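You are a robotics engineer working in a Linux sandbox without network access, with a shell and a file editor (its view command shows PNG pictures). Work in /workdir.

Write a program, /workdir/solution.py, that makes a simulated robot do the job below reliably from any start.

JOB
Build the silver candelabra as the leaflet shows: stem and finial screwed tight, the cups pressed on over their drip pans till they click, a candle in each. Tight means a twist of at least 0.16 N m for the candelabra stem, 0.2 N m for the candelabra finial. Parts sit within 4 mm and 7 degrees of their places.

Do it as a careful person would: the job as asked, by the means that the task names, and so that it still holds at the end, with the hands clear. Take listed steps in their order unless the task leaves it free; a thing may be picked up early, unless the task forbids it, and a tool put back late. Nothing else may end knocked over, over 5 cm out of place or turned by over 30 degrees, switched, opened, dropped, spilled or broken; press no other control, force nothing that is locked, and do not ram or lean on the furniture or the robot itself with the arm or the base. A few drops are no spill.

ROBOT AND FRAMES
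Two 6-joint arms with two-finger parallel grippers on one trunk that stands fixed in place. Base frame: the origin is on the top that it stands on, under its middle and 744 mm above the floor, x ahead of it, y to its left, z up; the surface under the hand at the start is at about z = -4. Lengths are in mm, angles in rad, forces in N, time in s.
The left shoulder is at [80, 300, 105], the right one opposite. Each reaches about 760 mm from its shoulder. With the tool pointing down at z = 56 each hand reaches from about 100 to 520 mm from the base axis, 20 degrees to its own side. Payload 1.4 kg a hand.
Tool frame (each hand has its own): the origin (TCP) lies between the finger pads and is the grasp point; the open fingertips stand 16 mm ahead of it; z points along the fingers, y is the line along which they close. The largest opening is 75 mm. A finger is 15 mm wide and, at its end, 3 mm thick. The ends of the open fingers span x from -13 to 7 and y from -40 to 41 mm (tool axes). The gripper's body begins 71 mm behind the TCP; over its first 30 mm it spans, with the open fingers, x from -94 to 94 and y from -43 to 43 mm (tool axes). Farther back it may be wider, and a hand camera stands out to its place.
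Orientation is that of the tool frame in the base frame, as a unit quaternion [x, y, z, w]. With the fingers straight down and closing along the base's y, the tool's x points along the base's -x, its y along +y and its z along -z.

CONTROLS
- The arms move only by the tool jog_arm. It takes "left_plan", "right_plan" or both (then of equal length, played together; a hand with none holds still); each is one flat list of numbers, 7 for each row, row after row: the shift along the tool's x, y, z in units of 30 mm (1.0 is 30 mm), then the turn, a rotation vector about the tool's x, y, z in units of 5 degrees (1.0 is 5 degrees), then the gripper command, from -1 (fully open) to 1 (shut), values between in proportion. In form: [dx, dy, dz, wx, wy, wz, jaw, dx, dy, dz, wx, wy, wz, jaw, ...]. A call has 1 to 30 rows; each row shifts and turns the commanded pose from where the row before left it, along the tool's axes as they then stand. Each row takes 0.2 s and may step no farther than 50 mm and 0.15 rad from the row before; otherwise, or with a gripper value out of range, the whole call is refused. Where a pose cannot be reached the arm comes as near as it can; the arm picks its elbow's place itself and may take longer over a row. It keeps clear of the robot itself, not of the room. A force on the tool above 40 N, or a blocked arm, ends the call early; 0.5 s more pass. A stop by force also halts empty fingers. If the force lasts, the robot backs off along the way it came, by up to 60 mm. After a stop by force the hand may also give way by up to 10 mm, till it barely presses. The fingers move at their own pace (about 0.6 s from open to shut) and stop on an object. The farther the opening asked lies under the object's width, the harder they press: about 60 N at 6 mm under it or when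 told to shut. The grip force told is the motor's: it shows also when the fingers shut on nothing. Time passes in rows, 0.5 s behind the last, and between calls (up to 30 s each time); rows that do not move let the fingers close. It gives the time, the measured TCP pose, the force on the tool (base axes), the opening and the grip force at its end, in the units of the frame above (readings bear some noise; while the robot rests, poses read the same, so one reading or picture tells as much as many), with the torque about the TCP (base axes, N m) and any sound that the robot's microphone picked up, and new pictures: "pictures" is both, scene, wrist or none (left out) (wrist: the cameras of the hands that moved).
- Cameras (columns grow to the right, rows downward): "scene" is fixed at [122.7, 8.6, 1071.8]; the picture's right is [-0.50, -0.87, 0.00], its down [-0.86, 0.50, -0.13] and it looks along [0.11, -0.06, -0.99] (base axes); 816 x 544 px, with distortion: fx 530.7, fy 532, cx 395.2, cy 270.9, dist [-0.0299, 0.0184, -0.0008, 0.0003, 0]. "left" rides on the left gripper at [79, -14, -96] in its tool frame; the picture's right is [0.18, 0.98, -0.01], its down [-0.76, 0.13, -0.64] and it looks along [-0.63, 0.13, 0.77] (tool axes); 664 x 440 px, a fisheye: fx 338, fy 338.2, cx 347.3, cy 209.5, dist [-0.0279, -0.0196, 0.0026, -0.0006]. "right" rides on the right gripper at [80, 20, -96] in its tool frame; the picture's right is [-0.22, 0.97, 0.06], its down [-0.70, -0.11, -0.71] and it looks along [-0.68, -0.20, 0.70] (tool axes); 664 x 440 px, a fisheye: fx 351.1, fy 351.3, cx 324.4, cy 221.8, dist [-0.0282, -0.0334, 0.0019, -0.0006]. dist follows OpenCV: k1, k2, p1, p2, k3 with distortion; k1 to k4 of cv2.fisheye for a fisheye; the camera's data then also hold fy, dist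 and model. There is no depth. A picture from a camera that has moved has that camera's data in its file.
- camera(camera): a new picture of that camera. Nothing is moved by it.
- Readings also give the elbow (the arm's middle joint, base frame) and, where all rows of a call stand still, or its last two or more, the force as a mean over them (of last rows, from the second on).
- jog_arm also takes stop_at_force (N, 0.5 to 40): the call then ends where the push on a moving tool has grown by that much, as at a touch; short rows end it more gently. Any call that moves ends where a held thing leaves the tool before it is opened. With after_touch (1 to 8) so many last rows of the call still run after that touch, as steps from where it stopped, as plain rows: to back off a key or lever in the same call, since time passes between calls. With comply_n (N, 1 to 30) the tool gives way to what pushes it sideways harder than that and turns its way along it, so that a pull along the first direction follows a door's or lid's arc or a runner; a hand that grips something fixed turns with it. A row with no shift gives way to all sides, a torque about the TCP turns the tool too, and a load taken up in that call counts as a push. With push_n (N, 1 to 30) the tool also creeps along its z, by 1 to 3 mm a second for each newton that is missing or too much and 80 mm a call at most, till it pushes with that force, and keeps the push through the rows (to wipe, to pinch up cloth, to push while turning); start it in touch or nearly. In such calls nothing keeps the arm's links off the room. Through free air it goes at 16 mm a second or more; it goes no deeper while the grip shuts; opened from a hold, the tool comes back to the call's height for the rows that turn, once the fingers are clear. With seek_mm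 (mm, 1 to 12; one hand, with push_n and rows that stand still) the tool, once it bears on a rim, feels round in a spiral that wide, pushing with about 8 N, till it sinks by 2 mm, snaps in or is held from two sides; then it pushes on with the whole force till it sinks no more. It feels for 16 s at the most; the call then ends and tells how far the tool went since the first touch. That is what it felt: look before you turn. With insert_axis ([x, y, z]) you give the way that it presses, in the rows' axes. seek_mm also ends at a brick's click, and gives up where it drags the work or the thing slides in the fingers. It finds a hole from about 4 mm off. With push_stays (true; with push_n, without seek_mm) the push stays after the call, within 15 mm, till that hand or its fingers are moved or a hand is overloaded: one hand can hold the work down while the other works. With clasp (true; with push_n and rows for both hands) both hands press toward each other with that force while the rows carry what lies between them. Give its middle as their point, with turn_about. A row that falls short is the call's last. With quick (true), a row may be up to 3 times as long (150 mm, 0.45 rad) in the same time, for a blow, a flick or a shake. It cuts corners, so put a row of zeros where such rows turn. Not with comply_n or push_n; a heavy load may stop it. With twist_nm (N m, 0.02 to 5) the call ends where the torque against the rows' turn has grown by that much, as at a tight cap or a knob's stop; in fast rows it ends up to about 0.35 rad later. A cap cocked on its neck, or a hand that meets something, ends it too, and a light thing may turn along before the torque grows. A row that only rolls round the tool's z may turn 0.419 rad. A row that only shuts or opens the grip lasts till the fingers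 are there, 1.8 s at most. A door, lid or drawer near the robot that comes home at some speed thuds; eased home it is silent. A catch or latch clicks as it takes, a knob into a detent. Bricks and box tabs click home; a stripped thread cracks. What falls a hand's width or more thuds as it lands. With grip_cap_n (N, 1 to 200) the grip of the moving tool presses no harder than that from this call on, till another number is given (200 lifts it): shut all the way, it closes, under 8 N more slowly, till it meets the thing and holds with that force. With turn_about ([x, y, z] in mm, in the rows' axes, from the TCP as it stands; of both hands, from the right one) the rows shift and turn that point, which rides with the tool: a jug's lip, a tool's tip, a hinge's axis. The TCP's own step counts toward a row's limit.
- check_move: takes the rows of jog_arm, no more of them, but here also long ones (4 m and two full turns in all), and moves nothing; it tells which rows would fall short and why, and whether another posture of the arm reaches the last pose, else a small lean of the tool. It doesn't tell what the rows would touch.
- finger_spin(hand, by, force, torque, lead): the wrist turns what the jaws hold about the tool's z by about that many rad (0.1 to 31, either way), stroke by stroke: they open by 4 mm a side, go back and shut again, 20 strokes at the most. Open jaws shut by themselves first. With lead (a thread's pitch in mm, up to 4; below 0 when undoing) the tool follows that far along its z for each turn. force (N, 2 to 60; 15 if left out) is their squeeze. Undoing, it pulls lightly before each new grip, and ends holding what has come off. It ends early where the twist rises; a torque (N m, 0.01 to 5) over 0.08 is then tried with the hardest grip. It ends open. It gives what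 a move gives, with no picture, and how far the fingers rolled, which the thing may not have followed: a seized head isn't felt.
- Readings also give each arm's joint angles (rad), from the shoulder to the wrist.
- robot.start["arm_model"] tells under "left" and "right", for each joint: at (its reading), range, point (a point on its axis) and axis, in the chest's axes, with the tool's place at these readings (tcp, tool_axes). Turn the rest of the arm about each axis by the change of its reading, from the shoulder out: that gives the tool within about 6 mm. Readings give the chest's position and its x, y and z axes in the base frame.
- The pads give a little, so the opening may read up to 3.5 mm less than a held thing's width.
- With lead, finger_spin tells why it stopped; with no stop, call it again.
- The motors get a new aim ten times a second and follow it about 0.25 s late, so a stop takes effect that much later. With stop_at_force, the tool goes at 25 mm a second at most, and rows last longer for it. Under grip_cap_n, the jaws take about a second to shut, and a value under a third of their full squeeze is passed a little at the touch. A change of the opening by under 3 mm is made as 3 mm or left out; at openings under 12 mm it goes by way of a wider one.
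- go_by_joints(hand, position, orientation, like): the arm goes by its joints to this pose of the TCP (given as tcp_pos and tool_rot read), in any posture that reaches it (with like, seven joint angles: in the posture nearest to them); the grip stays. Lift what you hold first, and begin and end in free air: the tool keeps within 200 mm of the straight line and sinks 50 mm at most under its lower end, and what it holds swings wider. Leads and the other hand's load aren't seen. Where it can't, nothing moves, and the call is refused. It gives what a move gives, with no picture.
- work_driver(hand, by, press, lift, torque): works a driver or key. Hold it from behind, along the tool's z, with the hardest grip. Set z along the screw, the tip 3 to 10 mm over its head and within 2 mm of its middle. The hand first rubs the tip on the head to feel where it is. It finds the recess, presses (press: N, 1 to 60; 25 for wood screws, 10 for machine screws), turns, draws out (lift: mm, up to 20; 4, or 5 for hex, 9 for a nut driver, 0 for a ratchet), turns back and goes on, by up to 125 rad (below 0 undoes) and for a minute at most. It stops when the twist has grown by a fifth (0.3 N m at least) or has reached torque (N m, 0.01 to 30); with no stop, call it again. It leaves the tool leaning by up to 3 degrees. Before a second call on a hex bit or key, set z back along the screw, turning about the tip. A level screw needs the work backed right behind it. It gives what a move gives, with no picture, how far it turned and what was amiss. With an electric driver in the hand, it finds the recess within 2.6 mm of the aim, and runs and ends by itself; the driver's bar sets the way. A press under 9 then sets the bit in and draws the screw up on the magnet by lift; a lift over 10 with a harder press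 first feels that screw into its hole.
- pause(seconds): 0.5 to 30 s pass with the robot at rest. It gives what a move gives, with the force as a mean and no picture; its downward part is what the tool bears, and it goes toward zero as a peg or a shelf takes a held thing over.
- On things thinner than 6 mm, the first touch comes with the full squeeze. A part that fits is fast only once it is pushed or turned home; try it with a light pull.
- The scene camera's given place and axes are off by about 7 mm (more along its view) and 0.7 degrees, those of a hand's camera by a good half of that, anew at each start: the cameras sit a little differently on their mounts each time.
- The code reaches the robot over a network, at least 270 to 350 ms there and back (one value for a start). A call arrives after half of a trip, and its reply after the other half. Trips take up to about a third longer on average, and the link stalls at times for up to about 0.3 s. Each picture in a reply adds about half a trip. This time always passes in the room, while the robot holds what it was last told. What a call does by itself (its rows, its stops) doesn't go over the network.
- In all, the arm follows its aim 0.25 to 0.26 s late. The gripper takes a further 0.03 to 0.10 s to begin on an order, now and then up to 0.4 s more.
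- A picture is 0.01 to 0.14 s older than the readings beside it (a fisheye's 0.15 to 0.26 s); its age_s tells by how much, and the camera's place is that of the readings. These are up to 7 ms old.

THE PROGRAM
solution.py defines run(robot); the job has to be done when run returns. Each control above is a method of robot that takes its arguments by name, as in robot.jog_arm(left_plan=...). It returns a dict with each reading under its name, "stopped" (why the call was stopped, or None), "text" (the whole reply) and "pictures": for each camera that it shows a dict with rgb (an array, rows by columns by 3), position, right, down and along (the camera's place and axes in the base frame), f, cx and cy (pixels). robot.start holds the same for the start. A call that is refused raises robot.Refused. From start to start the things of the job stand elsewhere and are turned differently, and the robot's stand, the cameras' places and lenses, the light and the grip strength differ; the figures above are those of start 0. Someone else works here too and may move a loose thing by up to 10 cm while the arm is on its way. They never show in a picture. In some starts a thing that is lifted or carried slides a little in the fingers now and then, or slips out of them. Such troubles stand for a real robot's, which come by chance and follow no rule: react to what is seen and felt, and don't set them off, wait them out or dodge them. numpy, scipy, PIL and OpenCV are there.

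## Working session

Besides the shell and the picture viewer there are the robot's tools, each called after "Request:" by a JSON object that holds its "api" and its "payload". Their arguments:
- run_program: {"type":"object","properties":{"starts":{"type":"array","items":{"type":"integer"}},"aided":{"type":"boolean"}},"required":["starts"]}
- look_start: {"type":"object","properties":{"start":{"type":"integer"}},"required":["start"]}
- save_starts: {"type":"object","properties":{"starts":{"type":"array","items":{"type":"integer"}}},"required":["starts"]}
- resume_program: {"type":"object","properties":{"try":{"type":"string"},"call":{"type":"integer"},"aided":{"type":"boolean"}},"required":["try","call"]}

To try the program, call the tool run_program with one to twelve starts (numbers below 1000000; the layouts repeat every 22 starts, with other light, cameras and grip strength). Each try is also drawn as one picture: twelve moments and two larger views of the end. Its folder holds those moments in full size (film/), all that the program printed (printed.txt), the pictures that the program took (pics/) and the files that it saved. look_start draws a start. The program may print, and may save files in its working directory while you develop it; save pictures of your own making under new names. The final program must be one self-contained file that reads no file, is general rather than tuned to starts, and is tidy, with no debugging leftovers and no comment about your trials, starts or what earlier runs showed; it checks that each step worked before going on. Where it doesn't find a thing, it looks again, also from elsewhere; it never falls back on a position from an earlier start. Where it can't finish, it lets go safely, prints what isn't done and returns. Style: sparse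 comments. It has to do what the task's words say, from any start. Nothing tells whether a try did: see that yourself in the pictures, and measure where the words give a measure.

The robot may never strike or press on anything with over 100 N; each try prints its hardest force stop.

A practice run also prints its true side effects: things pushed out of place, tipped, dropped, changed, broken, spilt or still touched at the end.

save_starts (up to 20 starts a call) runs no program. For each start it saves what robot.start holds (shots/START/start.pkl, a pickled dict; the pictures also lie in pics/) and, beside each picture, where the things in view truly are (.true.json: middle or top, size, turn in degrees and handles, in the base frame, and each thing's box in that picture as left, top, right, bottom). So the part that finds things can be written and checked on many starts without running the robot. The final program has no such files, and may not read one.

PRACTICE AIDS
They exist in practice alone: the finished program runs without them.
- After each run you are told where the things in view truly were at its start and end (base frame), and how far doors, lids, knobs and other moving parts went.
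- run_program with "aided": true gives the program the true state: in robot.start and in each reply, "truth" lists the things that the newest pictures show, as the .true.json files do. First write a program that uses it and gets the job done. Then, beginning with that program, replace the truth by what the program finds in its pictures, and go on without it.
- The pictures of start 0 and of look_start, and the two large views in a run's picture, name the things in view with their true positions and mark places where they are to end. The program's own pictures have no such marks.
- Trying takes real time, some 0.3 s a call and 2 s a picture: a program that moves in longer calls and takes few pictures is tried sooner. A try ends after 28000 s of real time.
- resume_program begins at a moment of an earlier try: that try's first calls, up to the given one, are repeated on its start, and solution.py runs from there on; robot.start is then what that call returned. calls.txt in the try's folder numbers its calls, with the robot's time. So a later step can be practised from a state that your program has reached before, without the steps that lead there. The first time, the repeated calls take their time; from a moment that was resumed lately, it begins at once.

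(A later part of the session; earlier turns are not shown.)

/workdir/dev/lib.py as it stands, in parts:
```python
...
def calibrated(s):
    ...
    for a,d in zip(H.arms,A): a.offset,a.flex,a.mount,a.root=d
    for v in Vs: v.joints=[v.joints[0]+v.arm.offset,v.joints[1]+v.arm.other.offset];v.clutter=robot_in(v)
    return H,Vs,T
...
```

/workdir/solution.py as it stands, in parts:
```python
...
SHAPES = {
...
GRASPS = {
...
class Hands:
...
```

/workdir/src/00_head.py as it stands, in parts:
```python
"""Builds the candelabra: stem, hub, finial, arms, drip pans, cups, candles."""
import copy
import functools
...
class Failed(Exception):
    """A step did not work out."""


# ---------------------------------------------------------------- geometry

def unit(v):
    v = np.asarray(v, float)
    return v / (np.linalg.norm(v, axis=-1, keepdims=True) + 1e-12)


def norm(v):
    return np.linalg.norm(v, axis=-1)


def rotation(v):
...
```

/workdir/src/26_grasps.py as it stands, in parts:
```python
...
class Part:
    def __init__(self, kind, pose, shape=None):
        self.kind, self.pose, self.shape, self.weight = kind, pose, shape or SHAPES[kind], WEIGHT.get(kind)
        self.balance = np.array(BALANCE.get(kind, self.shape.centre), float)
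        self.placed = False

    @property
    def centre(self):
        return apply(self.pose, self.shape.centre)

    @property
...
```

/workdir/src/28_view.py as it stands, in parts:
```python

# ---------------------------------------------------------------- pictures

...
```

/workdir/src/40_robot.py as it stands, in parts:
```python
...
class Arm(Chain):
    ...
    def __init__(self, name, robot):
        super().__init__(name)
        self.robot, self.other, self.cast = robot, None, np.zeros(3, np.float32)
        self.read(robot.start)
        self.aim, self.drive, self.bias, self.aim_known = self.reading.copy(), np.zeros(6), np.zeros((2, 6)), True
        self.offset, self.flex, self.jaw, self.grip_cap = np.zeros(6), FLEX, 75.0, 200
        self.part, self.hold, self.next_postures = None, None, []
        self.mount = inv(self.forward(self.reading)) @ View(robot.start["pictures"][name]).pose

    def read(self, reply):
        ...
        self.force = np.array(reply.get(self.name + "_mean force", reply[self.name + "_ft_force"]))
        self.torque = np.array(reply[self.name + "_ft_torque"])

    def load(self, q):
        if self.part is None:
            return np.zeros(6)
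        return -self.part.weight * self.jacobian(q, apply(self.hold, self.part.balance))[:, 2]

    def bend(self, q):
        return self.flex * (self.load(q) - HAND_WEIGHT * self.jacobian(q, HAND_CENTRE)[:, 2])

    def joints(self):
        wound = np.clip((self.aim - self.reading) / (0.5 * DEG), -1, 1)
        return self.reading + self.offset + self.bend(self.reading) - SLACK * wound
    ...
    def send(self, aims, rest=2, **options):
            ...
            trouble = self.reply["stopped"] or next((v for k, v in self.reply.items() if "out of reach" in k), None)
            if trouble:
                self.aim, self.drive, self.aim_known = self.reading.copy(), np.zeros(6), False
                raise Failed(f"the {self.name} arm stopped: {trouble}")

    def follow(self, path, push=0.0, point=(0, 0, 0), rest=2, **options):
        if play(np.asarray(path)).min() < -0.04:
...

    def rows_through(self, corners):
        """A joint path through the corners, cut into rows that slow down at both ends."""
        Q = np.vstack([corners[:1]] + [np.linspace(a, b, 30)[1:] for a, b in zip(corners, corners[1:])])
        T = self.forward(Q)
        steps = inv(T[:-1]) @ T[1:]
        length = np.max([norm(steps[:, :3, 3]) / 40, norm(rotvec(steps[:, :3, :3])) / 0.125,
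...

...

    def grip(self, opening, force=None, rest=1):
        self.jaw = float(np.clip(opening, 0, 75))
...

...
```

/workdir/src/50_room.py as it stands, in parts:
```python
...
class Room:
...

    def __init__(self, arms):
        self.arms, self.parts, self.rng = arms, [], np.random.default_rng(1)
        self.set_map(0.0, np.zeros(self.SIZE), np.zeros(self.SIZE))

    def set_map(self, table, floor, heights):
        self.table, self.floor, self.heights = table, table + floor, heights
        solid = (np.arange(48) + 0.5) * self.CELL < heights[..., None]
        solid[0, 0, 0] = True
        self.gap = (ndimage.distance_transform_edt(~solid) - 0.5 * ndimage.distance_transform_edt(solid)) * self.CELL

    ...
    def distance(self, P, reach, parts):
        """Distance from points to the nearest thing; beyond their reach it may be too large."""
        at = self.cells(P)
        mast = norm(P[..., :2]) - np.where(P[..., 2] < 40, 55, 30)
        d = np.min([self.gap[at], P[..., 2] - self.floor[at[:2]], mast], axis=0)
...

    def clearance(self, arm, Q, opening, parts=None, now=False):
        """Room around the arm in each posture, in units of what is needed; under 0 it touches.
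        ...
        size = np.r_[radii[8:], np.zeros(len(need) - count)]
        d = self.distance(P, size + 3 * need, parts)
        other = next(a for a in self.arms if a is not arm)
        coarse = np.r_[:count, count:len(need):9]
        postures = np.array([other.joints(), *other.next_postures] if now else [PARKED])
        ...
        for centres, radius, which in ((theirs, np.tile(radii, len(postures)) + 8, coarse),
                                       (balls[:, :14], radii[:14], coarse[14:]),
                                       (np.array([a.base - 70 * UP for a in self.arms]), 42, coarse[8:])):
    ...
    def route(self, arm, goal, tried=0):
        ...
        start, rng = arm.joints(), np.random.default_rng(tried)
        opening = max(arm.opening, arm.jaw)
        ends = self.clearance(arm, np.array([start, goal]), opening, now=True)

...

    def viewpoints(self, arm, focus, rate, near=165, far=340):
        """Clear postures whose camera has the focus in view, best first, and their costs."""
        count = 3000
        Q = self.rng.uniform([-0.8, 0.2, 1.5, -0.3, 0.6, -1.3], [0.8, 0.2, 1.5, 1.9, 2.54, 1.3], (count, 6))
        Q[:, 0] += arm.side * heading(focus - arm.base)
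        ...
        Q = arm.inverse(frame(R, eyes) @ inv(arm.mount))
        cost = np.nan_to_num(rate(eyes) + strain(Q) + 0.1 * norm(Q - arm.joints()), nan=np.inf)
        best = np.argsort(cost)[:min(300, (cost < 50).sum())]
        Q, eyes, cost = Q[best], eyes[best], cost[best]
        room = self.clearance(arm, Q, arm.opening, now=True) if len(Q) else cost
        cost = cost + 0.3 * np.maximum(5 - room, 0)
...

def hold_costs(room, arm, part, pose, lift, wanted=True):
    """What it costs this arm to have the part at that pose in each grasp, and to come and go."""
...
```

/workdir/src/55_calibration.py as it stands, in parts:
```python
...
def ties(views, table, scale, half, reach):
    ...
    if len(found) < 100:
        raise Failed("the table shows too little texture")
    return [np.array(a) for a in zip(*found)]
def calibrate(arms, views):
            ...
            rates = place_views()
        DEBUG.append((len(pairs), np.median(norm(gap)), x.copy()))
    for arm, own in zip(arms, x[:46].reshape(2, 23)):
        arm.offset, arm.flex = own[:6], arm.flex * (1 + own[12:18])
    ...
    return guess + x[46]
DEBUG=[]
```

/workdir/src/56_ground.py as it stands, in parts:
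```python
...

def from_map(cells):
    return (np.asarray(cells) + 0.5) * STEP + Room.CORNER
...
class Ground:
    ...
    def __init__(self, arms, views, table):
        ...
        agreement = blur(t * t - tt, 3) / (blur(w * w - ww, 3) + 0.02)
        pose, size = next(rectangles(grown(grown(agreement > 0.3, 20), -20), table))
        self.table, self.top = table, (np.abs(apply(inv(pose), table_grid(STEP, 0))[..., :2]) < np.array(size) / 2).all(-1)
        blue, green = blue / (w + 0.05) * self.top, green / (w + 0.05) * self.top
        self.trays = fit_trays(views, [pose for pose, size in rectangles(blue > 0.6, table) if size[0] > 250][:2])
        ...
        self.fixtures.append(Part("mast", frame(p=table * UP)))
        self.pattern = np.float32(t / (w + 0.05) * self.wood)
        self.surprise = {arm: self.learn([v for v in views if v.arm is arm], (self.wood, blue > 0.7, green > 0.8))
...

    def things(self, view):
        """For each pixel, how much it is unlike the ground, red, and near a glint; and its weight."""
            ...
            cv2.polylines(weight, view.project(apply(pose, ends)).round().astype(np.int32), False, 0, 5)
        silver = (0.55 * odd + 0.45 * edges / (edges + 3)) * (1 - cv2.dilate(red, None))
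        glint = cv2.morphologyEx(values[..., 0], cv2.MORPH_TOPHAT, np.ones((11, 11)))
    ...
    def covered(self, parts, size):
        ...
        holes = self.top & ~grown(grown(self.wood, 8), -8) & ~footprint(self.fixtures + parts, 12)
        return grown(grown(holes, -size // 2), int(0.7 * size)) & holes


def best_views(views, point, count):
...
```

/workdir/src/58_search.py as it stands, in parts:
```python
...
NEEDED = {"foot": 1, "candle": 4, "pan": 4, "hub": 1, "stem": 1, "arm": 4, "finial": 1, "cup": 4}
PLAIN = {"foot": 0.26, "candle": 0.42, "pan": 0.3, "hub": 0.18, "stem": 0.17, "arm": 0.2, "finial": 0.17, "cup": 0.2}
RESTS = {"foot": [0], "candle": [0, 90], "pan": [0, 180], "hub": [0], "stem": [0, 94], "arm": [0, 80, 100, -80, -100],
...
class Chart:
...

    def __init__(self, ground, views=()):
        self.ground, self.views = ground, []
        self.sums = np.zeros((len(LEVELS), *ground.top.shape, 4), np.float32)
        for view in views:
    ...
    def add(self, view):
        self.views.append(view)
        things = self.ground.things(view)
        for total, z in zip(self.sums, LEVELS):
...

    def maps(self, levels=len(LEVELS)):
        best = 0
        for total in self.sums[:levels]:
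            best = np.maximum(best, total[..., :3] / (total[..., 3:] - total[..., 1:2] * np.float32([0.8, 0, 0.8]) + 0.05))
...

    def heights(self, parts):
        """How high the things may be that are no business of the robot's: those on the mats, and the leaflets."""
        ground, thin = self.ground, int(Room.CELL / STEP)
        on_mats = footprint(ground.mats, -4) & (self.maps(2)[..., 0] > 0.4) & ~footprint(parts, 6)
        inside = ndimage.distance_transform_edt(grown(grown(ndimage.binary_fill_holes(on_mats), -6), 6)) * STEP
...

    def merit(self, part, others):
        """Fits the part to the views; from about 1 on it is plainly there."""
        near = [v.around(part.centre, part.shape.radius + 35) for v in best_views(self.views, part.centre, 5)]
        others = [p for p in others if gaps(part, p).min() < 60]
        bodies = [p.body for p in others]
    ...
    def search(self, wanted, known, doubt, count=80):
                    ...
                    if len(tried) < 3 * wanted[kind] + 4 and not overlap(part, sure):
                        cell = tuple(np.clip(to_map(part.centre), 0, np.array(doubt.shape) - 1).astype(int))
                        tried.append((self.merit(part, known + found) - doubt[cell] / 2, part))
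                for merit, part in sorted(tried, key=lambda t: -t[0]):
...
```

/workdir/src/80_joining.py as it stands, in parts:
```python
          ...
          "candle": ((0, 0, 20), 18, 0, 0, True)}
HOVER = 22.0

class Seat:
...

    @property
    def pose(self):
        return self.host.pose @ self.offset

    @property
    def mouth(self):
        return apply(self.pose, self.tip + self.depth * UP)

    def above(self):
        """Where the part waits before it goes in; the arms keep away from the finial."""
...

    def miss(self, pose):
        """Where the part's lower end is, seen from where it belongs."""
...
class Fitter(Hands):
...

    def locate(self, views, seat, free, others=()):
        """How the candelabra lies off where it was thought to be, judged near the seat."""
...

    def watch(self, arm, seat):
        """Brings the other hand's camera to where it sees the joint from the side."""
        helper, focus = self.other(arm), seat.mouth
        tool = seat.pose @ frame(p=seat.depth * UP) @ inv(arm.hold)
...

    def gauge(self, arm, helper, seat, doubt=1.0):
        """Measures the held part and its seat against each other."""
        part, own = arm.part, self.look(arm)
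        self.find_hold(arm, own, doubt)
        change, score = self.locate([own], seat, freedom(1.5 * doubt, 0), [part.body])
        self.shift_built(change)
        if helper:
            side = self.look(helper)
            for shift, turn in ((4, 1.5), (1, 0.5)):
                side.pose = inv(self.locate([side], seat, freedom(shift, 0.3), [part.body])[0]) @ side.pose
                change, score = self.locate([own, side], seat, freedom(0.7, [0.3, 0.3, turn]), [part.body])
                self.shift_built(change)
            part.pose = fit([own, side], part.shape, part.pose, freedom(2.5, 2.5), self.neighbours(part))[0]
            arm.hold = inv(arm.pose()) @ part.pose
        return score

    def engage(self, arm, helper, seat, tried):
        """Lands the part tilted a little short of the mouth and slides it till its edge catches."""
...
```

View /tmp/m.png

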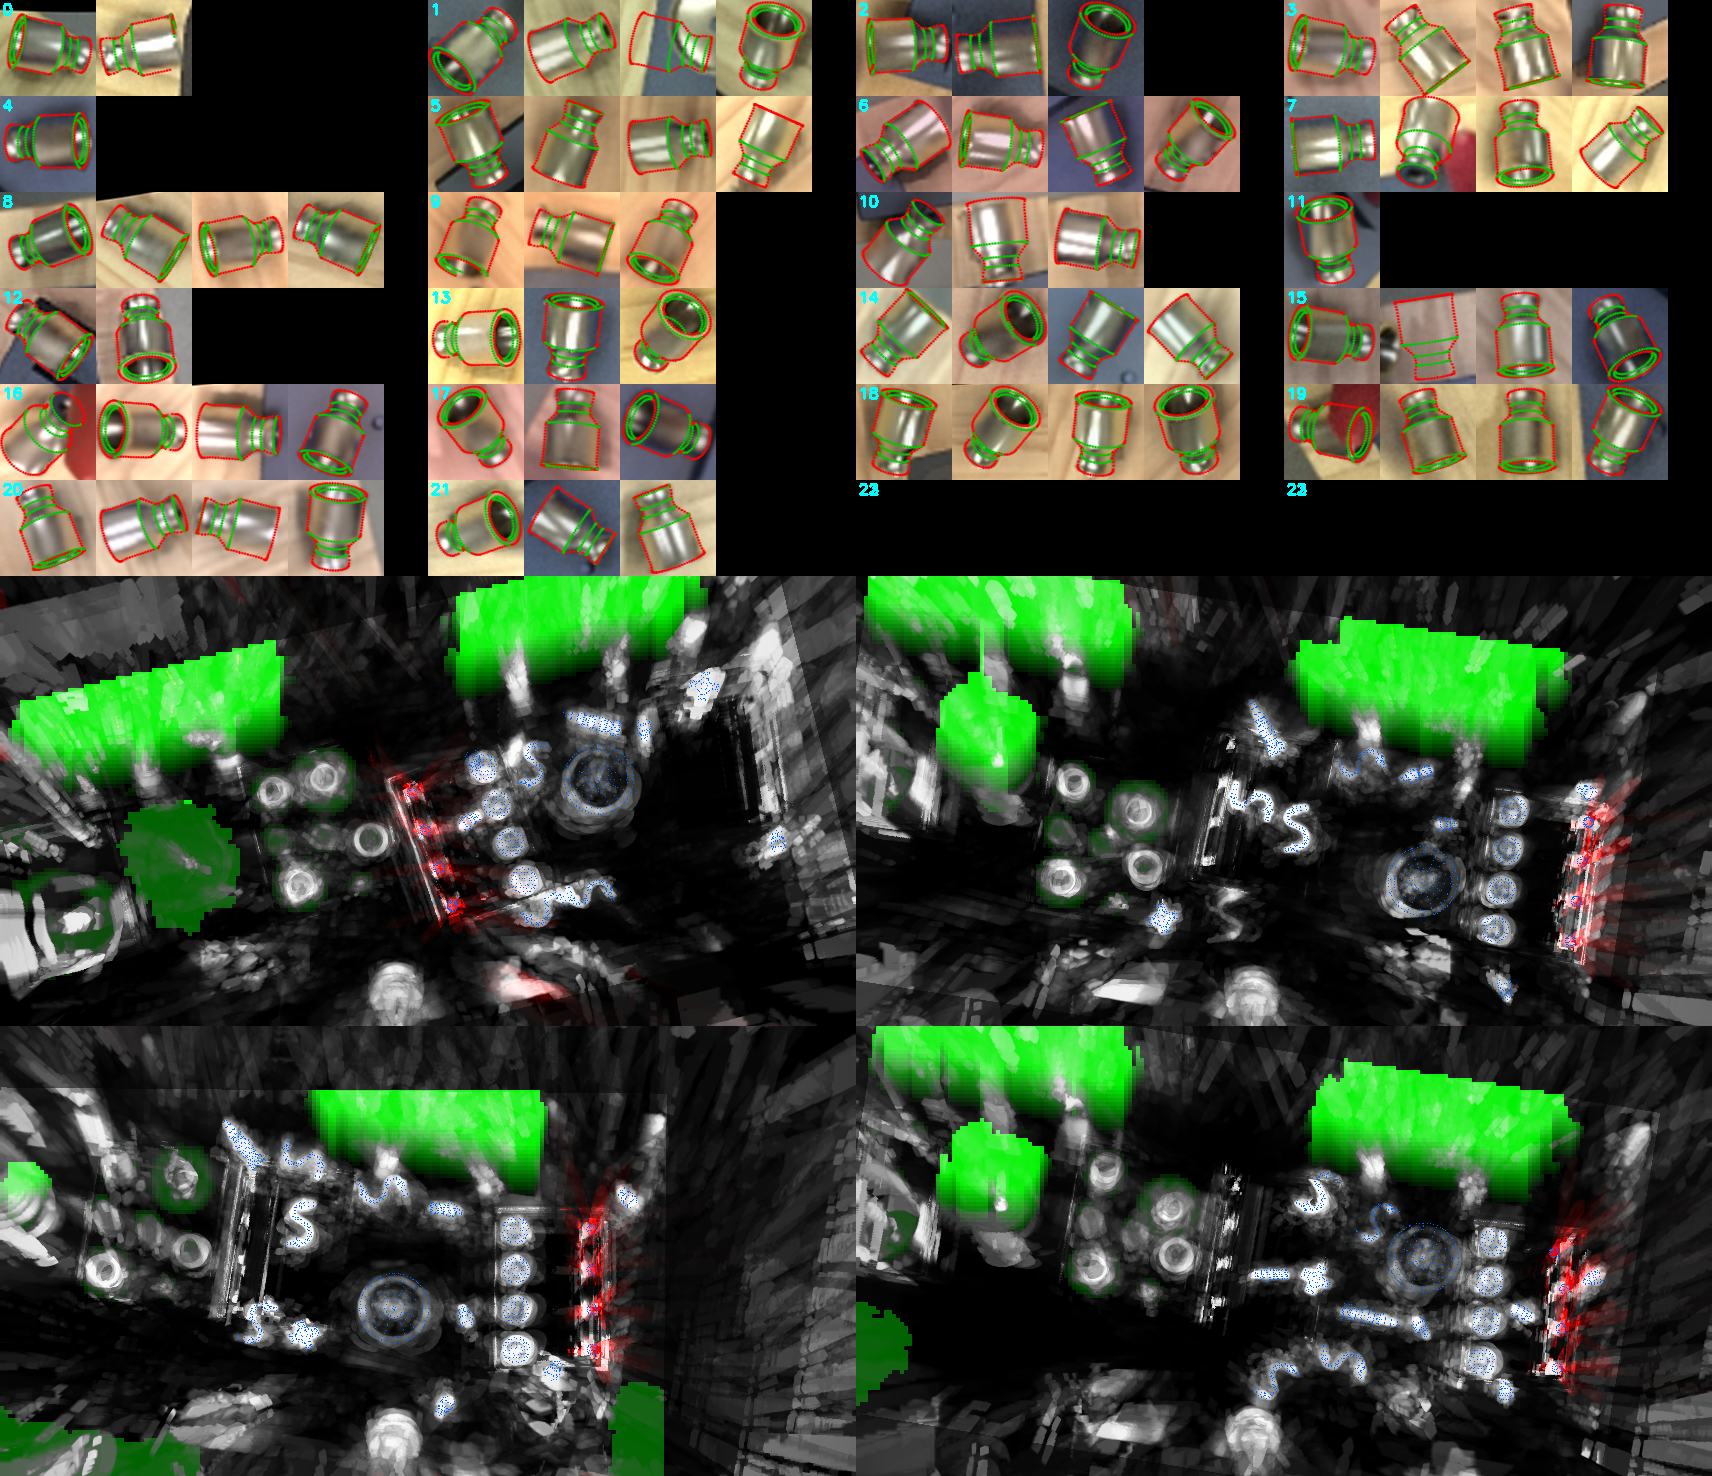

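```bash
cd /workdir && export OMP_NUM_THREADS=1 && git init -q 2>/dev/null; cp -r src /tmp/src_old && python3 - <<'E'
def edit(p,*pairs):
    s=open(p).read()
    for a,b in zip(pairs[::2],pairs[1::2]):
        if isinstance(a,tuple): i=s.index(a[0]);j=s.index(a[1],i) if a[1] else len(s);s=s[:i]+b+s[j:]
        else: assert a in s,(p,a);s=s.replace(a,b)
    open(p,'w').write(s)
open('dev/ed.py','w').write('''def edit(p,*pairs):
    import glob
    p=glob.glob('/workdir/src/%s*'%p)[0] if '/' not in p else '/workdir/'+p;s=open(p).read()
    for a,b in zip(pairs[::2],pairs[1::2]):
        if isinstance(a,tuple): i=s.index(a[0]);j=s.index(a[1],i) if a[1] else len(s);s=s[:i]+b+s[j:]
        else: assert a in s,(p,a);s=s.replace(a,b)
    open(p,'w').write(s)
''')
exec(open('dev/ed.py').read())
edit('00','''    """A step did not work out."""
''','''    """A step did not work out."""


class Lost(Failed):
    """A part is not where it was thought to be."""

    def __init__(self, part, where):
        super().__init__(f"the {part.kind} is gone")
        self.part, self.where = part, where


class Stuck(Exception):
    """The job cannot be finished."""
''')
edit('55','        DEBUG.append((len(pairs), np.median(norm(gap)), x.copy()))\n','','DEBUG=[]\n','','raise Failed("the table shows','raise Stuck("the table shows')
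edit('56',('        pose, size = next(rectangles(grown(grown(agreement','        blue, green = blue /'),'''        labels = ndimage.label(grown(grown(grown(agreement > 0.3, 20), -24), 4))[0]
        hull = cv2.convexHull(cv2.findNonZero(np.uint8(labels == np.bincount(labels.ravel())[1:].argmax() + 1)))
        self.table, self.top = table, grown(cv2.fillConvexPoly(np.zeros(w.shape, np.uint8), hull, 1), 6)
''','''blue / (w + 0.05) * self.top, green / (w + 0.05) * self.top''','''(a / (w + 0.05) * grown(self.top, 40) for a in (blue, green))''',
'''        self.pattern =''','''        self.on_mats = footprint(self.mats, -4) & (green < 0.4)
        self.pattern =''')
edit('58','''footprint(ground.mats, -4) & (self.maps(2)[..., 0] > 0.4) & ~footprint(parts, 6)''','''ground.on_mats & ~footprint(parts, 8)''',
'def maps(self, levels=len(LEVELS))','def maps(self)','self.sums[:levels]','self.sums','"cup": 0.2}','"cup": 0.18}')
s=open('src/58_search.py').read();i=s.index('    def heights(');j=s.index('    def merit(');h=s[i:j];open('src/58_search.py','w').write(s[:i]+s[j:])
h=h.replace('ground, thin = self.ground, int','thin = int').replace('ground.','self.')
edit('56','''int(0.7 * size)) & holes

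''','''int(0.7 * size)) & holes

'''+h)
edit('58','''                        tried.append((self.merit(part, known + found) - doubt[cell] / 2, part))''','''                        dull = max(0.6 - maps[cell][2], 0) * (kind in ("stem", "finial", "cup"))
                        tried.append((self.merit(part, known + found) - doubt[cell] / 2 - dull, part))''')
edit('40','''self.robot, self.other, self.cast = robot, None, np.zeros(3, np.float32)
''','''self.robot, self.other, self.cast = robot, None, np.zeros(3, np.float32)
        self.part, self.hold, self.width, self.next_postures, self.sounds = None, None, 0.0, [], ""
''','''        self.part, self.hold, self.next_postures = None, None, []
''','''        self.correction = np.zeros(3)
''','''_ft_torque"])
''','''_ft_torque"])
        self.sounds += str(reply.get("heard") or "")

    def correct(self, error):
        """Takes the hand to be that much off where the joints put it, while it stays about here."""
        self.root, self.correction = shifted(self.root, error), self.correction + error

    def check_hold(self):
        if self.part is not None and self.opening < max(0.4 * self.width, self.width - 17):
            part, self.part = self.part, None
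            raise Lost(part, self.pose()[:3, 3])
''','''            if trouble:
                self.aim, self.drive, self.aim_known = self.reading.copy(), np.zeros(6), False
                raise''','''            if trouble:
                self.aim, self.drive, self.aim_known = self.reading.copy(), np.zeros(6), False
            self.check_hold()
            if trouble:
                raise''','''        self.read(robot.start)
''','''        self.read(robot.start)
''','''    def rows_through(self, corners):
        """A joint path through the corners, cut into rows that slow down at both ends."""
''','''    def rows_through(self, corners):
        """A joint path through the corners, cut into rows that slow down at both ends."""
        if not np.isfinite(corners).all():
            raise Failed("the path is out of reach")
''','''    def grip(self''','''    def relax(self):
        self.drive = np.zeros(6)
        self.send([self.aim_for(self.joints(), self.drive)], 1)

    def grip(self''')
edit('50',('    def __init__(self, arms):\n        self.arms, self.parts','        solid = '),'''    def __init__(self, arms):
        self.arms, self.parts, self.fixtures, self.rng = arms, [], [Part("mast", np.eye(4))], np.random.default_rng(1)
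        ahead = table_grid(self.CELL, 0)[..., 0]
        self.set_map(0.0, np.where(ahead > 540, 300, 112) * (ahead > 60))

    def set_map(self, table, heights):
        self.table, self.heights = table, heights
''','self.gap = (ndimage.distance_transform_edt(~solid) - 0.5 * ndimage.distance_transform_edt(solid)) * self.CELL',
'self.gap = np.float32(ndimage.distance_transform_edt(~solid) - 0.5 * ndimage.distance_transform_edt(solid)) * self.CELL',
('        at = self.cells(P)\n        mast','    def clearance'),'''        d = np.minimum(self.gap[self.cells(P)], P[..., 2] - self.table)
        bottom = P[..., 2] - reach
        at = np.nonzero(bottom < max((p.top for p in parts), default=0))
        order = np.argsort(bottom[at])
        at = tuple(a[order] for a in at)
        X, bottom, reach, least = P[at], bottom[at], np.broadcast_to(reach, d.shape)[at], d[at]
        for part in parts:
            offset = X[:np.searchsorted(bottom, part.top)] - part.centre
            near = np.nonzero(offset[:, 0] ** 2 + offset[:, 1] ** 2 < (part.breadth + reach[:len(offset)]) ** 2)[0]
            if len(near):
                least[near] = np.minimum(least[near], part.shape.distance((X[near] - part.pose[:3, 3]) @ part.pose[:3, :3]))
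        d[at] = least
        return d

''','self.distance(P, size + 3 * need, parts)','self.distance(P, size + 5 * need, parts + self.fixtures)',
'        other = next(a for a in self.arms if a is not arm)\n','        other = arm.other\n','(balls[:, :14], radii[:14], coarse[14:])','(balls[:, :14], radii[:14] + 5, coarse[14:])',
'''        opening = max(arm.opening, arm.jaw)
''','''        if play(goal) < 0:
            raise Failed("the goal is out of reach")
        opening = max(arm.opening, arm.jaw)
''','[-0.8, 0.2, 1.5, -0.3, 0.6, -1.3], [0.8, 0.2, 1.5, 1.9, 2.54, 1.3]','[-0.8, 0.2, 1.5, -0.3, 0.6, -1.8], [0.8, 0.2, 1.5, 2.2, 2.54, 1.8]','count = 3000','count = 5000',
('def hold_costs(',None),'''def hold_costs(room, arm, part, pose, lift, wanted=True, holds=None):
    """What it costs this arm to have the part at that pose in each grasp, and to come and go."""
    grasps = GRASPS[part.kind]
    tool, opening = (pose @ grasps.poses, grasps.opening) if holds is None else (pose @ holds, np.array([arm.opening + 12]))
    Q = arm.inverse(np.stack([tool, tool @ BACK, shifted(tool, lift * UP)]))
    cost = strain(Q).max(0) + (tool[..., 2, 1] / 0.25) ** 2 * (0.6 < tilt(pose) < 2.5)
    cost[~np.broadcast_to(wanted, len(cost))] = np.inf
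    cost[(cost > 9) | (tool[..., 2, 2] > 0.2)] = np.inf
    others = [p for p in room.parts if p is not part and norm(p.centre - pose[:3, 3]) < 450]
    for q, parts in ((Q[0], others + [Part(part.kind, pose)]), (Q[1], others), (Q[2], others)):
        places = np.argwhere(cost < 20)
        for first in range(0, len(places), 100):
            at = tuple(places[first:first + 100].T)
            cost[at] += crowding(room.clearance(arm, q[at], opening[at[0]], parts))
    return np.where(cost < 20, cost, np.inf)
''')
edit('25','''        self.placed = False

    @property
    def centre(self):
        return apply(self.pose, self.shape.centre)
''','''        self.seat, self.placed = None, False

    @property
    def pose(self):
        return self._pose

    @pose.setter
    def pose(self, pose):
        self._pose, self.centre, skin = pose, apply(pose, self.shape.centre), apply(pose, self.shape.sparse)
        self.top, self.breadth = skin[:, 2].max() + 3, norm((skin - self.centre)[:, :2]).max() + 3
''','self.kind, self.pose, self.shape, self.weight = kind, pose, shape or SHAPES[kind], WEIGHT.get(kind)','self.kind, self.shape, self.weight, self.pose = kind, shape or SHAPES[kind], WEIGHT.get(kind), pose')
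E
cat > src/70_hands.py <<'E'


# ---------------------------------------------------------------- looking round

LOOKOUTS = ((-0.1, 1.75, 1.44, 2.1, -1.88), (0.12, 1.27, 1.35, 1.05, 1.95),
            (-0.3, 1.66, 1.43, 1.44, 0.15), (0.1, 1.35, 1.43, 1.25, -0.7))
SWEEP = {"left": np.linspace(1.2, -0.8, 12), "right": np.linspace(1.2, -1.5, 16)}


class Eyes:
    def __init__(self, robot):
        self.arms = [Arm(name, robot) for name in SIDE]
        self.arms[0].other, self.arms[1].other = self.arms[::-1]
        self.room, self.ground, self.doubt = Room(self.arms), None, None

    def look(self, arm):
        arm.send([], 1, pictures="wrist")
        view = View(arm.reply["pictures"][arm.name])
        view.arm, view.pose = arm, arm.pose() @ arm.mount
        view.joints, view.openings = [arm.joints(), arm.other.joints()], [arm.opening, arm.other.opening]
        view.clutter = robot_in(view)
        return view

    def move(self, arm, q):
        arm.correct(-arm.correction)
        for tried in range(3):
            if not arm.aim_known:
                arm.settle()
            try:
                path = arm.rows_through(self.room.route(arm, q, tried))
                arm.bias *= np.exp(-2 * norm(q - arm.joints()))
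                arm.follow(path, rest=0)
                arm.settle()
                return arm.learn(q)
            except Lost:
                raise
            except Failed:
                if tried == 2:
                    raise

    def reach(self, arm, tool):
        arm.correct(-arm.correction)
        self.move(arm, arm.inverse(tool))

    def park(self, arm):
        arm.next_postures = arm.other.next_postures = []
        if np.abs(arm.joints() - PARKED).max() > 0.1:
            self.move(arm, PARKED)

    def sweep(self):
        views = []
        for arm in self.arms:
            self.park(arm)
            arm.grip(14, 200, rest=1)
        for arm in self.arms:
            for k, turn in enumerate(SWEEP[arm.name]):
                q = np.r_[turn, LOOKOUTS[k % 4]]
                if self.room.clearance(arm, q[None], arm.opening, now=True)[0] > 1.5:
                    with contextlib.suppress(Failed):
                        self.move(arm, q)
                        views.append(self.look(arm))
            self.park(arm)
        return views

    def peek(self, point, count=2, near=200):
        """Views of a point from near by, from above and from different sides."""
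        views = []

        def rate(eyes):
            way = unit(eyes - point)
            alike = sum(np.maximum(0.6 - norm(way - unit(v.eye - point)), 0) for v in views)
            line = point + (eyes - point)[:, None] * np.linspace(0.12, 0.7, 12)[:, None]
            blocked = (self.room.distance(line, 20, self.room.parts + self.room.fixtures) < 10).any(1)
            return norm(eyes - point) / 150 + 4 * np.maximum(0.8 - way[:, 2], 0) + 4 * alike + 2 * blocked

        for _ in range(count):
            options = []
            for arm in self.arms:
                if norm(point - arm.base) < 950:
                    Q, _, cost = self.room.viewpoints(arm, point, rate, near, near + 260, now=False)
                    options += [(c, arm, q) for c, q in zip(cost[:1], Q)]
            if options:
                _, arm, q = min(options, key=lambda o: o[0])
                with contextlib.suppress(Failed):
                    self.park(arm.other)
                    self.move(arm, q)
                    views.append(self.ground.register(self.look(arm)))
        return views

    def missing(self):
        return {kind: count - sum(p.kind == kind for p in self.room.parts) for kind, count in NEEDED.items()}

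    def explore(self):
        room, views = self.room, self.sweep()
        self.ground = ground = Ground(self.arms, views, calibrate(self.arms, views))
        spots = table_grid(STEP, 0)[..., :2]
        from_arms, from_trays = (np.min([norm(spots - p[:2]) for p in points], 0) for points in (
            [a.base for a in self.arms], [np.array([300, -150]), *(p.centre for p in ground.trays)]))
        self.doubt = np.float32(0.4 * grown(ground.covered([], 190), -10) + 0.3 * footprint(ground.mats, -20) + ~grown(ground.top, 20)
                                + np.maximum(from_arms - 620, 0) / 600 + np.maximum(from_trays - 380, 0) / 400)
        room.fixtures, chart = ground.fixtures, Chart(ground, views)
        room.parts, unsure = chart.search(NEEDED, room.fixtures, self.doubt)
        room.set_map(ground.table, ground.heights(room.parts + unsure))
        self.seek(chart, [p.centre for p in unsure if self.missing()[p.kind]], self.doubt, 14)
        room.set_map(ground.table, ground.heights(room.parts))

    def seek(self, chart, hints, doubt, patience):
        """Has a closer look at the likeliest spots till nothing is missing."""
        room, spots = self.room, table_grid(STEP, 0)[..., :2]
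        seen, chart.bodies = np.zeros(doubt.shape, bool), [p.body for p in room.parts if p.top > room.table + 60]
        for _ in range(patience):
            if not any(self.missing().values()):
                break
            hints = [h for h in hints if not seen[map_cell(h)] and all(norm(h - p.centre) > 20 for p in room.parts)]
            promise = chart.glints(room.parts + room.fixtures, doubt) + 0.35 * np.exp(-blur(chart.sums[1, ..., 3], 8) / 0.3)
            spot = hints.pop(0)[:2] if hints else spots.reshape(-1, 2)[np.argmax(promise - 2 * seen)]
            for view in self.peek(np.r_[spot, room.table + 15]):
                chart.add(view)
            away = norm(spots - spot)
            seen |= away < 60
            room.parts += chart.search(self.missing(), room.parts + room.fixtures, np.minimum(doubt, 0.1) + (away > 130), 14)[0]

    def find_again(self, where):
        """Looks for what is missing: round that point, then all over the table."""
        room, chart = self.room, Chart(self.ground, [], [p.body for p in self.room.parts if p.placed])
        for view in self.peek(np.r_[where[:2], room.table + 15], 3, 270):
            chart.add(view)
        doubt = self.doubt + np.maximum(norm(table_grid(STEP, 0)[..., :2] - where[:2]) - 130, 0) / 500
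        for patience in (2, 12):
            found, unsure = chart.search(self.missing(), room.parts + room.fixtures, doubt, 40)
            room.parts += found
            self.seek(chart, [p.centre for p in unsure if self.missing()[p.kind]], doubt, patience)
            if patience == 12 or not any(self.missing().values()):
                return
            doubt = self.doubt
            for view in self.sweep():
                chart.add(self.ground.register(view))


# ---------------------------------------------------------------- handling parts

class Hands(Eyes):
    def neighbours(self, *parts):
        return [p.body for p in self.room.parts + self.room.fixtures if p not in parts and gaps(parts[0], p).min() < 120]

    def pick(self, arm, part, grasp, lift=40):
        grasps = GRASPS[part.kind]
        self.park(arm.other)
        arm.jaw = grasps.opening[grasp[0]]
        self.reach(arm, part.pose @ grasps.poses[grasp] @ BACK)
        view = self.look(arm)
        pose, score = fit([view], *part.body, freedom([3.5, 3.5, 1.2], [1.5, 1.5, 4]), self.neighbours(part))
        if score < 0.8 * PLAIN[part.kind]:
            raise Lost(part, part.centre)
        arm.correct(part.centre - apply(pose, part.shape.centre))
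        part.pose = shifted(pose, arm.correction)
        tool = part.pose @ grasps.poses[grasp]
        arm.follow(arm.line(tool @ frame(p=-22 * UP), 8) + arm.line(tool, 6, tool @ frame(p=-22 * UP)), rest=1)
        arm.trim(tool, (0, 0, 10), (2, 2, 1.5, 3, 3, 3), 2)
        arm.grip(0, grasps.force, rest=3)
        if abs(arm.opening - grasps.width[grasp[0]]) > 3:
            self.let_go(arm, grasps.opening[grasp[0]])
            raise Lost(part, part.centre)
        arm.part, arm.hold, arm.width = part, inv(arm.pose()) @ part.pose, arm.opening
        arm.hold[1, 3] -= apply(arm.hold, grasps.poses[grasp][:3, 3])[1]
        part.placed, part.seat = False, None
        if lift:
            arm.follow(arm.line(shifted(arm.pose(), lift * UP), 8))
        self.find_hold(arm, self.look(arm), 2)

    def find_hold(self, arm, view, doubt=1.0):
        """Sees how the part sits between the fingers; if it has slid, tries more widely."""
        part, tool, best = arm.part, arm.pose(), (None, -1)
        for turn in (0, 0, -15, 15, -32, 32, -55, 55):
            free = freedom(doubt * np.array([1.5, 0.6, 1.5]), doubt * np.array([1.2, 3, 1.2]), tool[:3, :3])
            hold = turned(arm.hold, about(1, turn * DEG), 8 * UP)
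            found = fit([view], part.shape, tool @ hold, free, [p.body for p in self.room.parts if p.placed], apply(inv(hold), 8 * UP))
            best, doubt = found if found[1] > 1.15 * best[1] else best, 3
            if best[1] > PLAIN[part.kind]:
                break
        part.pose, arm.hold = best[0], inv(tool) @ best[0]
        return best[1]

    def let_go(self, arm, opening=None):
        opening = opening or arm.opening + (10 if arm.opening < 12 else 16)
        arm.part = None
        arm.relax()
        arm.grip(opening)
        arm.follow(arm.line(arm.pose() @ BACK, 9))

    def turn_for(self, arm, pose, lift, extra=lambda tools: 0):
        """Picks, of the part's equal turns, the one in which the arm best brings it to that pose."""
        count = GRASPS[arm.part.kind].poses.shape[1]
        holds = frame(about(2, np.arange(count) * 2 * np.pi / count)) @ inv(arm.hold)
        cost = hold_costs(self.room, arm, arm.part, pose, lift, holds=holds[None])[0] + extra(pose @ holds)
        arm.hold = inv(holds[cost.argmin()])
        return cost.min()

    def put_down(self, arm, pose):
        part = arm.part
        self.reach(arm, shifted(pose, 30 * UP) @ inv(arm.hold))
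        self.find_hold(arm, self.look(arm))
        tool = pose @ inv(arm.hold)
        arm.follow(arm.line(shifted(tool, 7 * UP), 6))
        arm.trim(shifted(tool, 7 * UP), tolerance=(6, 6, 3, 2, 2, 2), tries=2)
        path = arm.line(shifted(arm.pose(), (tool[2, 3] - 2 - arm.pose()[2, 3]) * UP), 2.5)
        arm.follow(path, np.linspace(0, 1 + part.weight, len(path)))
        part.pose = shifted(pose, (arm.pose() - tool)[:3, 3] * [1, 1, 0])
        self.let_go(arm)
        part.pose, score = fit([self.look(arm)], *part.body, freedom([5, 5, 1], [2, 2, 8]), self.neighbours(part))
        if score < PLAIN[part.kind]:
            raise Lost(part, part.centre)
E
python3 - <<'E'
exec(open('/workdir/dev/ed.py').read())
edit('00','import copy','import contextlib\nimport copy')
edit('56','def from_map(','''def map_cell(P):
    return tuple(np.clip(to_map(P).round(), 0, np.array(Room.SIZE) * Room.CELL / STEP - 1).astype(int).T)


def from_map(''','def things(self, view):','def things(self, view, bodies):','''        silver = (0.55''','''        for shape, pose in bodies:
            cv2.fillConvexPoly(weight, cv2.convexHull(view.project(apply(pose, shape.sparse)).astype(np.int32)), 0)
        silver = (0.55''')
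edit('58','views=()):\n        self.ground, self.views = ground, []','views, bodies=()):\n        self.ground, self.views, self.bodies = ground, [], bodies','self.ground.things(view)','self.ground.things(view, self.bodies)',
'tuple(np.clip(to_map(part.centre), 0, np.array(doubt.shape) - 1).astype(int))','map_cell(part.centre)','if gaps(part, p).min() < 60]','if gaps(part, p).min() < 60 or p.placed]')
edit('50','near=165, far=340):','near=165, far=340, now=True):','''        cost = np.nan_to_num(rate(eyes) + strain(Q) + 0.1 * norm(Q - arm.joints()), nan=np.inf)
''','''        Q, eyes = Q[strain(Q) < 5], eyes[strain(Q) < 5]
        cost = rate(eyes) + strain(Q) + 0.1 * norm(Q - arm.joints())
''','arm.opening, now=True) if len(Q)','arm.opening, now=now) if len(Q)','[:min(300, (cost < 50).sum())]','[:300]')
edit('80',('    def above(self):','    def miss('),'''    @property
    def lift(self):
        return self.depth + HOVER + 12 * (self.kind == "hub")

    def above(self):
        """Where the part waits before it goes in; the arms keep away from the finial."""
        return self.pose @ frame(p=(8 * (self.kind == "arm"), 0, self.lift))

''',('    def locate(self','    def watch('),'''    def hidden(self, arm, seat, tools):
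        """The cost of tool poses whose camera does not see the joint well."""
        cameras = (tools @ arm.mount).reshape(-1, 4, 4)
        eyes, others = cameras[:, :3, 3] + seat.depth * UP, [p for p in self.built() if p.top > seat.mouth[2] + 8]
        line = seat.mouth + (eyes - seat.mouth)[:, None] * np.linspace(0.08, 0.8, 12)[:, None]
        gap = self.room.distance(line, 10, [p for p in others if p is not seat.host]).min(1)
        return (np.clip((6 - gap) / 3, 0, 3) + 3 * np.maximum(-unit(eyes - seat.mouth)[:, 2] - 0.1, 0)).reshape(tools.shape[:-2])

    def anchor(self, view, seat, doubt, others=()):
        """Corrects where the view's hand is thought to be by where it sees the seat. Returns the score."""
        built = self.built()
        near = [p for p in built if p is seat.host or p.shape.distance(apply(inv(p.pose), [seat.mouth]))[0] < 20]
        axes = between(UP, unit(seat.mouth - view.eye))
        for group, shift in ((built, 3 * doubt), (near, 1.5)):
            hiding = [*others, *(p.body for p in built if p not in group)]
            change, score = fit([view], [p.body for p in group], np.eye(4), freedom([shift, shift, shift / 3], 0.3, axes),
                                hiding, seat.mouth, thin=1 + len(group) // 4)
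            error = seat.mouth - apply(change, seat.mouth)
            if score > 0.12:
                view.pose = shifted(view.pose, error)
                view.arm.correct(error)
        return score

    def refit(self, views, free):
        """Finds the whole candelabra again after it may have shifted."""
        built = self.built()
        change, score = fit(views, [p.body for p in built], np.eye(4), free, centre=built[0].pose[:3, 3])
        for part in built:
            part.pose = change @ part.pose
        return score

''','self.other(arm)','arm.other',('    def gauge(self','    def engage('),'''    def gauge(self, arm, helper, seat, doubt=1.0):
        """Measures the held part against its seat."""
        part, views = arm.part, [self.look(a) for a in (arm, helper) if a]
        self.find_hold(arm, views[0], doubt)
        scores = [self.anchor(view, seat, doubt, [(part.shape, arm.pose() @ arm.hold)]) for view in views]
        if max(scores) < 0.14:
            raise Lost(seat.host, seat.host.centre)
        part.pose = arm.pose() @ arm.hold
        if helper and scores[1] > 0.14:
            tip, across = apply(part.pose, seat.tip), 0.7 if scores[0] > 0.14 else 3
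            free = freedom([across, across, 3], [2, 2, 0.7], between(UP, unit(tip - views[0].eye)))
            part.pose = fit([v for v, s in zip(views, scores) if s > 0.14], *part.body, free, self.neighbours(part), seat.tip)[0]
            arm.correct(apply(part.pose, seat.tip) - tip)
            arm.hold = inv(arm.pose()) @ part.pose

''')
E
cat >> src/80_joining.py <<'E'

    def press(self, arm, seat):
        """Pushes the held cup ever harder till it clicks."""
        for force in (6, 10, 14, 18, 22, 25, 28, 31):
            if "snap" in arm.sounds or "click" in arm.sounds:
                break
            arm.drive = np.zeros(6)
            arm.follow([arm.joints()] * 3, force, apply(arm.hold, seat.tip))
            self.report(arm, seat, f"press {force}")
        for share in (0.5, 0):
            arm.follow([arm.joints()] * 2, share * force, apply(arm.hold, seat.tip))
        return "snap" in arm.sounds or "click" in arm.sounds

    def insert(self, arm, seat):
        """Brings the held part to its seat, puts it in and lets go."""
        part, tried = arm.part, []
        self.reach(arm, seat.above() @ inv(arm.hold))
        helper, arm.sounds = self.watch(arm, seat), ""
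        self.gauge(arm, helper, seat)
        for _ in range(6):
            if not self.engage(arm, helper, seat, tried):
                continue
            self.sink(arm, seat)
            self.gauge(arm, helper, seat)
            self.report(arm, seat, "seen")
            miss = seat.miss(part.pose)
            if norm(miss[:2]) < 3.5 and miss[2] < seat.depth - 3.5:
                break
            arm.follow(arm.line(shifted(arm.pose(), (seat.depth + 6 - miss[2]) * UP), 4))
        else:
            raise Failed(f"the {part.kind} does not go in")
        if miss[2] > seat.proud + 2.5:
            self.sink(arm, seat, 5)
        part.fast = part.kind == "cup" and self.press(arm, seat)
        self.let_go(arm)
        self.check_seat(part, seat, [self.look(a) for a in (arm, helper) if a])

    def check_seat(self, part, seat, views):
        """Sees how the part has come to sit."""
        part.placed, part.pose = False, seat.pose @ frame(p=(not part.fast) * seat.proud * UP)
        views = [view for view in views if self.anchor(view, seat, 1, [part.body]) > 0.14] or views
        part.pose, score = fit(views, *part.body, freedom([0.7, 0.7, 3], [2.5, 2.5, 3]), self.neighbours(part), seat.tip)
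        if score < 0.7 * PLAIN[part.kind]:
            raise Lost(part, part.centre)
        part.placed, part.seat = True, seat

    def grip_for_turning(self, part):
        """The arm, the grasp and the widest range of headings through which it can turn the part."""
        grasps, options = GRASPS[part.kind], []
        for arm, k in itertools.product(self.arms, range(len(grasps.cost))):
            turns = heading(part.centre - arm.base) - np.arange(-180, 180, 5) * DEG
            tools = frame(about(2, turns), part.seat.pose[:3, 3] + 3 * UP) @ grasps.poses[k, 0]
            Q = arm.inverse(tools)
            good = strain(Q) < 0.6
            if good.any():
                good[good] = self.room.clearance(arm, Q[good], grasps.width[k] + 14) > 1
            for run, in ndimage.find_objects(ndimage.label(good)[0]):
                span = np.arange(run.start, run.stop)[max(0, (run.stop - run.start - 36) // 2):][:36]
                if len(span) > 5 and strain(arm.inverse(tools[span[len(span) // 2]] @ BACK)) < 3:
                    options.append((len(span) - 4 * grasps.cost[k], arm, k, turns[span]))
        if not options:
            raise Stuck(f"no hand can turn the {part.kind}")
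        return max(options, key=lambda o: o[0])[1:]

    def screw(self, part):
        """Turns the part stroke by stroke till the twist has stopped two strokes in a row."""
        arm, k, turns = self.grip_for_turning(part)
        grasps, seat, middle = GRASPS[part.kind], part.seat, turns[len(turns) // 2]
        height, stops, now = np.clip(seat.miss(part.pose)[2], 0, 8), 0, middle

        def tool(turn):
            return frame(about(2, turn), seat.pose[:3, 3] + height * UP) @ grasps.poses[k, 0]

        def swing(start, end, push=0.0, **options):
            arm.follow(arm.rows_through(arm.inverse(tool(np.linspace(start, end, 14)))), push, rest=0, **options)

        self.park(arm.other)
        arm.jaw = grasps.width[k] + 14
        self.reach(arm, tool(middle) @ BACK)
        if self.anchor(self.look(arm), seat, 1) < 0.14:
            raise Lost(seat.host, seat.host.centre)
        arm.follow(arm.line(tool(middle), 10), rest=0)
        for _ in range(int(10 * 2 * np.pi / np.ptp(turns))):
            swing(now, turns[0])
            arm.settle()
            arm.grip(0, 200)
            if abs(arm.opening - grasps.width[k]) > 4:
                self.let_go(arm, grasps.width[k] + 20)
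                raise Lost(part, part.centre)
            try:
                swing(turns[0], turns[-1], 1.5, twist_nm=0.25)
                stops = 0
            except Failed:
                stops += "torque" in (arm.reply["stopped"] or "")
                start = arm.pose()
                self.report(arm, seat, "stop")
                if stops:
                    arm.follow([arm.inverse(turned(start, about(2, -t * DEG), seat.pose[:3, 3])) for t in (1, 2, 3, 3, 4, 5, 6)])
                self.report(arm, seat, "more")
                arm.relax()
            now = turns[np.argmin(norm(arm.inverse(tool(turns)) - arm.joints()))]
            self.report(arm, seat, f"stroke {(turns[0] - now) / DEG:.0f}")
            height = max(0, height - (turns[0] - now) / (2 * np.pi) * PITCH)
            arm.grip(grasps.width[k] + 14)
            if not arm.aim_known:
                arm.settle()
            if stops == 2:
                break
        swing(now, middle)
        arm.follow(arm.line(tool(middle) @ BACK, 10))
        part.fast, part.pose, view = stops == 2, seat.pose, self.look(arm)
        self.refit([view], freedom([3, 3, 0], [0, 0, 10 * (part.kind == "finial")]))
        self.check_seat(part, seat, [view])
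        part.fast &= seat.miss(part.pose)[2] < 2
        if not part.fast:
            raise Failed(f"the {part.kind} is not tight")
        part.pose = seat.pose
E
python3 - <<'E'
exec(open('/workdir/dev/ed.py').read())
edit('80','HOVER = 22.0','HOVER, PITCH = 22.0, 1.25')
edit('25','self.seat, self.placed = None, False','self.seat, self.placed, self.fast = None, False, False')
E
cat > dev/t8.py <<'E'
exec(open('/workdir/dev/lib.py').read())
for s in map(int,sys.argv[1:]):
    H,Vs,T=calibrated(s);G=Ground(H.arms,Vs,H.room.table);C=Chart(G,Vs)
    H.sweep=lambda:Vs;calibrate=lambda *a:G.table;U=[]
    def seek(chart,hints,*a): pass
    H.seek=seek;_s=Chart.search
    def search(*a,**k): f,u=_s(*a,**k);U[:]=u;return f,u
    Chart.search=search;H.explore();Chart.search=_s;m={k:v for k,v in H.missing().items() if v}
    for p in U:
        if H.missing()[p.kind] and p.kind=='cup' and not overlap(p,H.room.parts): H.room.parts.append(p)
    for k in NEEDED:
        for t in T:
            if t['name']==NAME[k] and H.missing()[k] and all(norm(p.centre-t['centre'])>25 for p in H.room.parts if p.kind==k):
                R=about(2,t['yaw']*DEG)@about(0,t['tilt']*DEG);H.room.parts.append(Part(k,frame(R,np.add(t['centre'],[0,0,2.7])-R@SHAPES[k].centre)))
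    print(s,m,{k:v for k,v in H.missing().items() if v},end='; ',flush=True)
    pickle.dump(dict(parts=[(p.kind,p.pose) for p in H.room.parts],fix=[(p.kind,p.pose,p.shape.box[1]-2) for p in G.fixtures],table=G.table,heights=G.heights(H.room.parts),top=G.top),open(f'/workdir/dev/cal/W{s}.pkl','wb'))
    if s in(0,16):
        rng=np.random.default_rng(0);E=[]
        for v in Vs[6::3]:
            w=copy.copy(v);w.pose=displaced(v.pose,freedom(2,.35)@rng.normal(size=6),v.eye);c=v.eye+v.pose[:3,2]*(G.table-v.eye[2])/v.pose[2,2];e0=norm(w.project(c)-v.project(c));t=time.time();G.register(w);E.append('%.1f>%.1f'%(e0,norm(w.project(c)-v.project(c))))
        print('\nregister',*E,time.time()-t)
E
echo 'DEBUG=[]' >> dev/lib.py
(python3 dev/t8.py $(seq 0 10) > /tmp/a.txt 2>&1 & python3 dev/t8.py $(seq 11 21) > /tmp/b.txt 2>&1; wait; cat /tmp/a.txt /tmp/b.txt | cut -c1-500 | tail -20)
```

```text
0 {} {}; 
register 1.9>0.4 3.5>0.2 3.6>0.1 3.7>0.3 1.0>0.1 2.1>0.1 4.2>2.0 4.3>4.3 0.023296594619750977
1 {'foot': 1, 'arm': 2, 'finial': 1} {}; 2 {'stem': 1} {}; 3 {} {}; 4 {'finial': 1, 'cup': 1} {}; 5 {} {}; 6 {} {}; 7 {'arm': 1} {}; 8 {} {}; 9 {'arm': 1, 'cup': 1} {}; 10 {} {}; 11 {} {}; 12 {'candle': 1, 'cup': 2} {}; 13 {'cup': 1} {'cup': 1}; 14 {} {}; 15 {} {}; 16 {} {}; 
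register 1.7>0.5 3.1>0.0 3.2>0.2 3.4>0.3 0.8>1.1 2.0>0.4 3.9>0.5 4.3>1.0 0.02773118019104004
17 {} {}; 18 {} {}; 19 {'candle': 2, 'cup': 3} {'cup': 2}; 20 {'arm': 2} {}; 21 {'cup': 1} {}; Traceback (most recent call last):
  File "<stdin>", line 131, in <module>
  File "<string>", line 6, in edit
AssertionError: ('/workdir/src/25_parts.py', '        self.placed = False\n\n    @property\n    def centre(self):\n        return apply(self.pose, self.shape.centre)\n')
Traceback (most recent call last):
  File "<stdin>", line 3, in <module>
  File "<string>", line 6, in edit
AssertionError: ('/workdir/src/25_parts.py', 'self.seat, self.placed = None, False')
```

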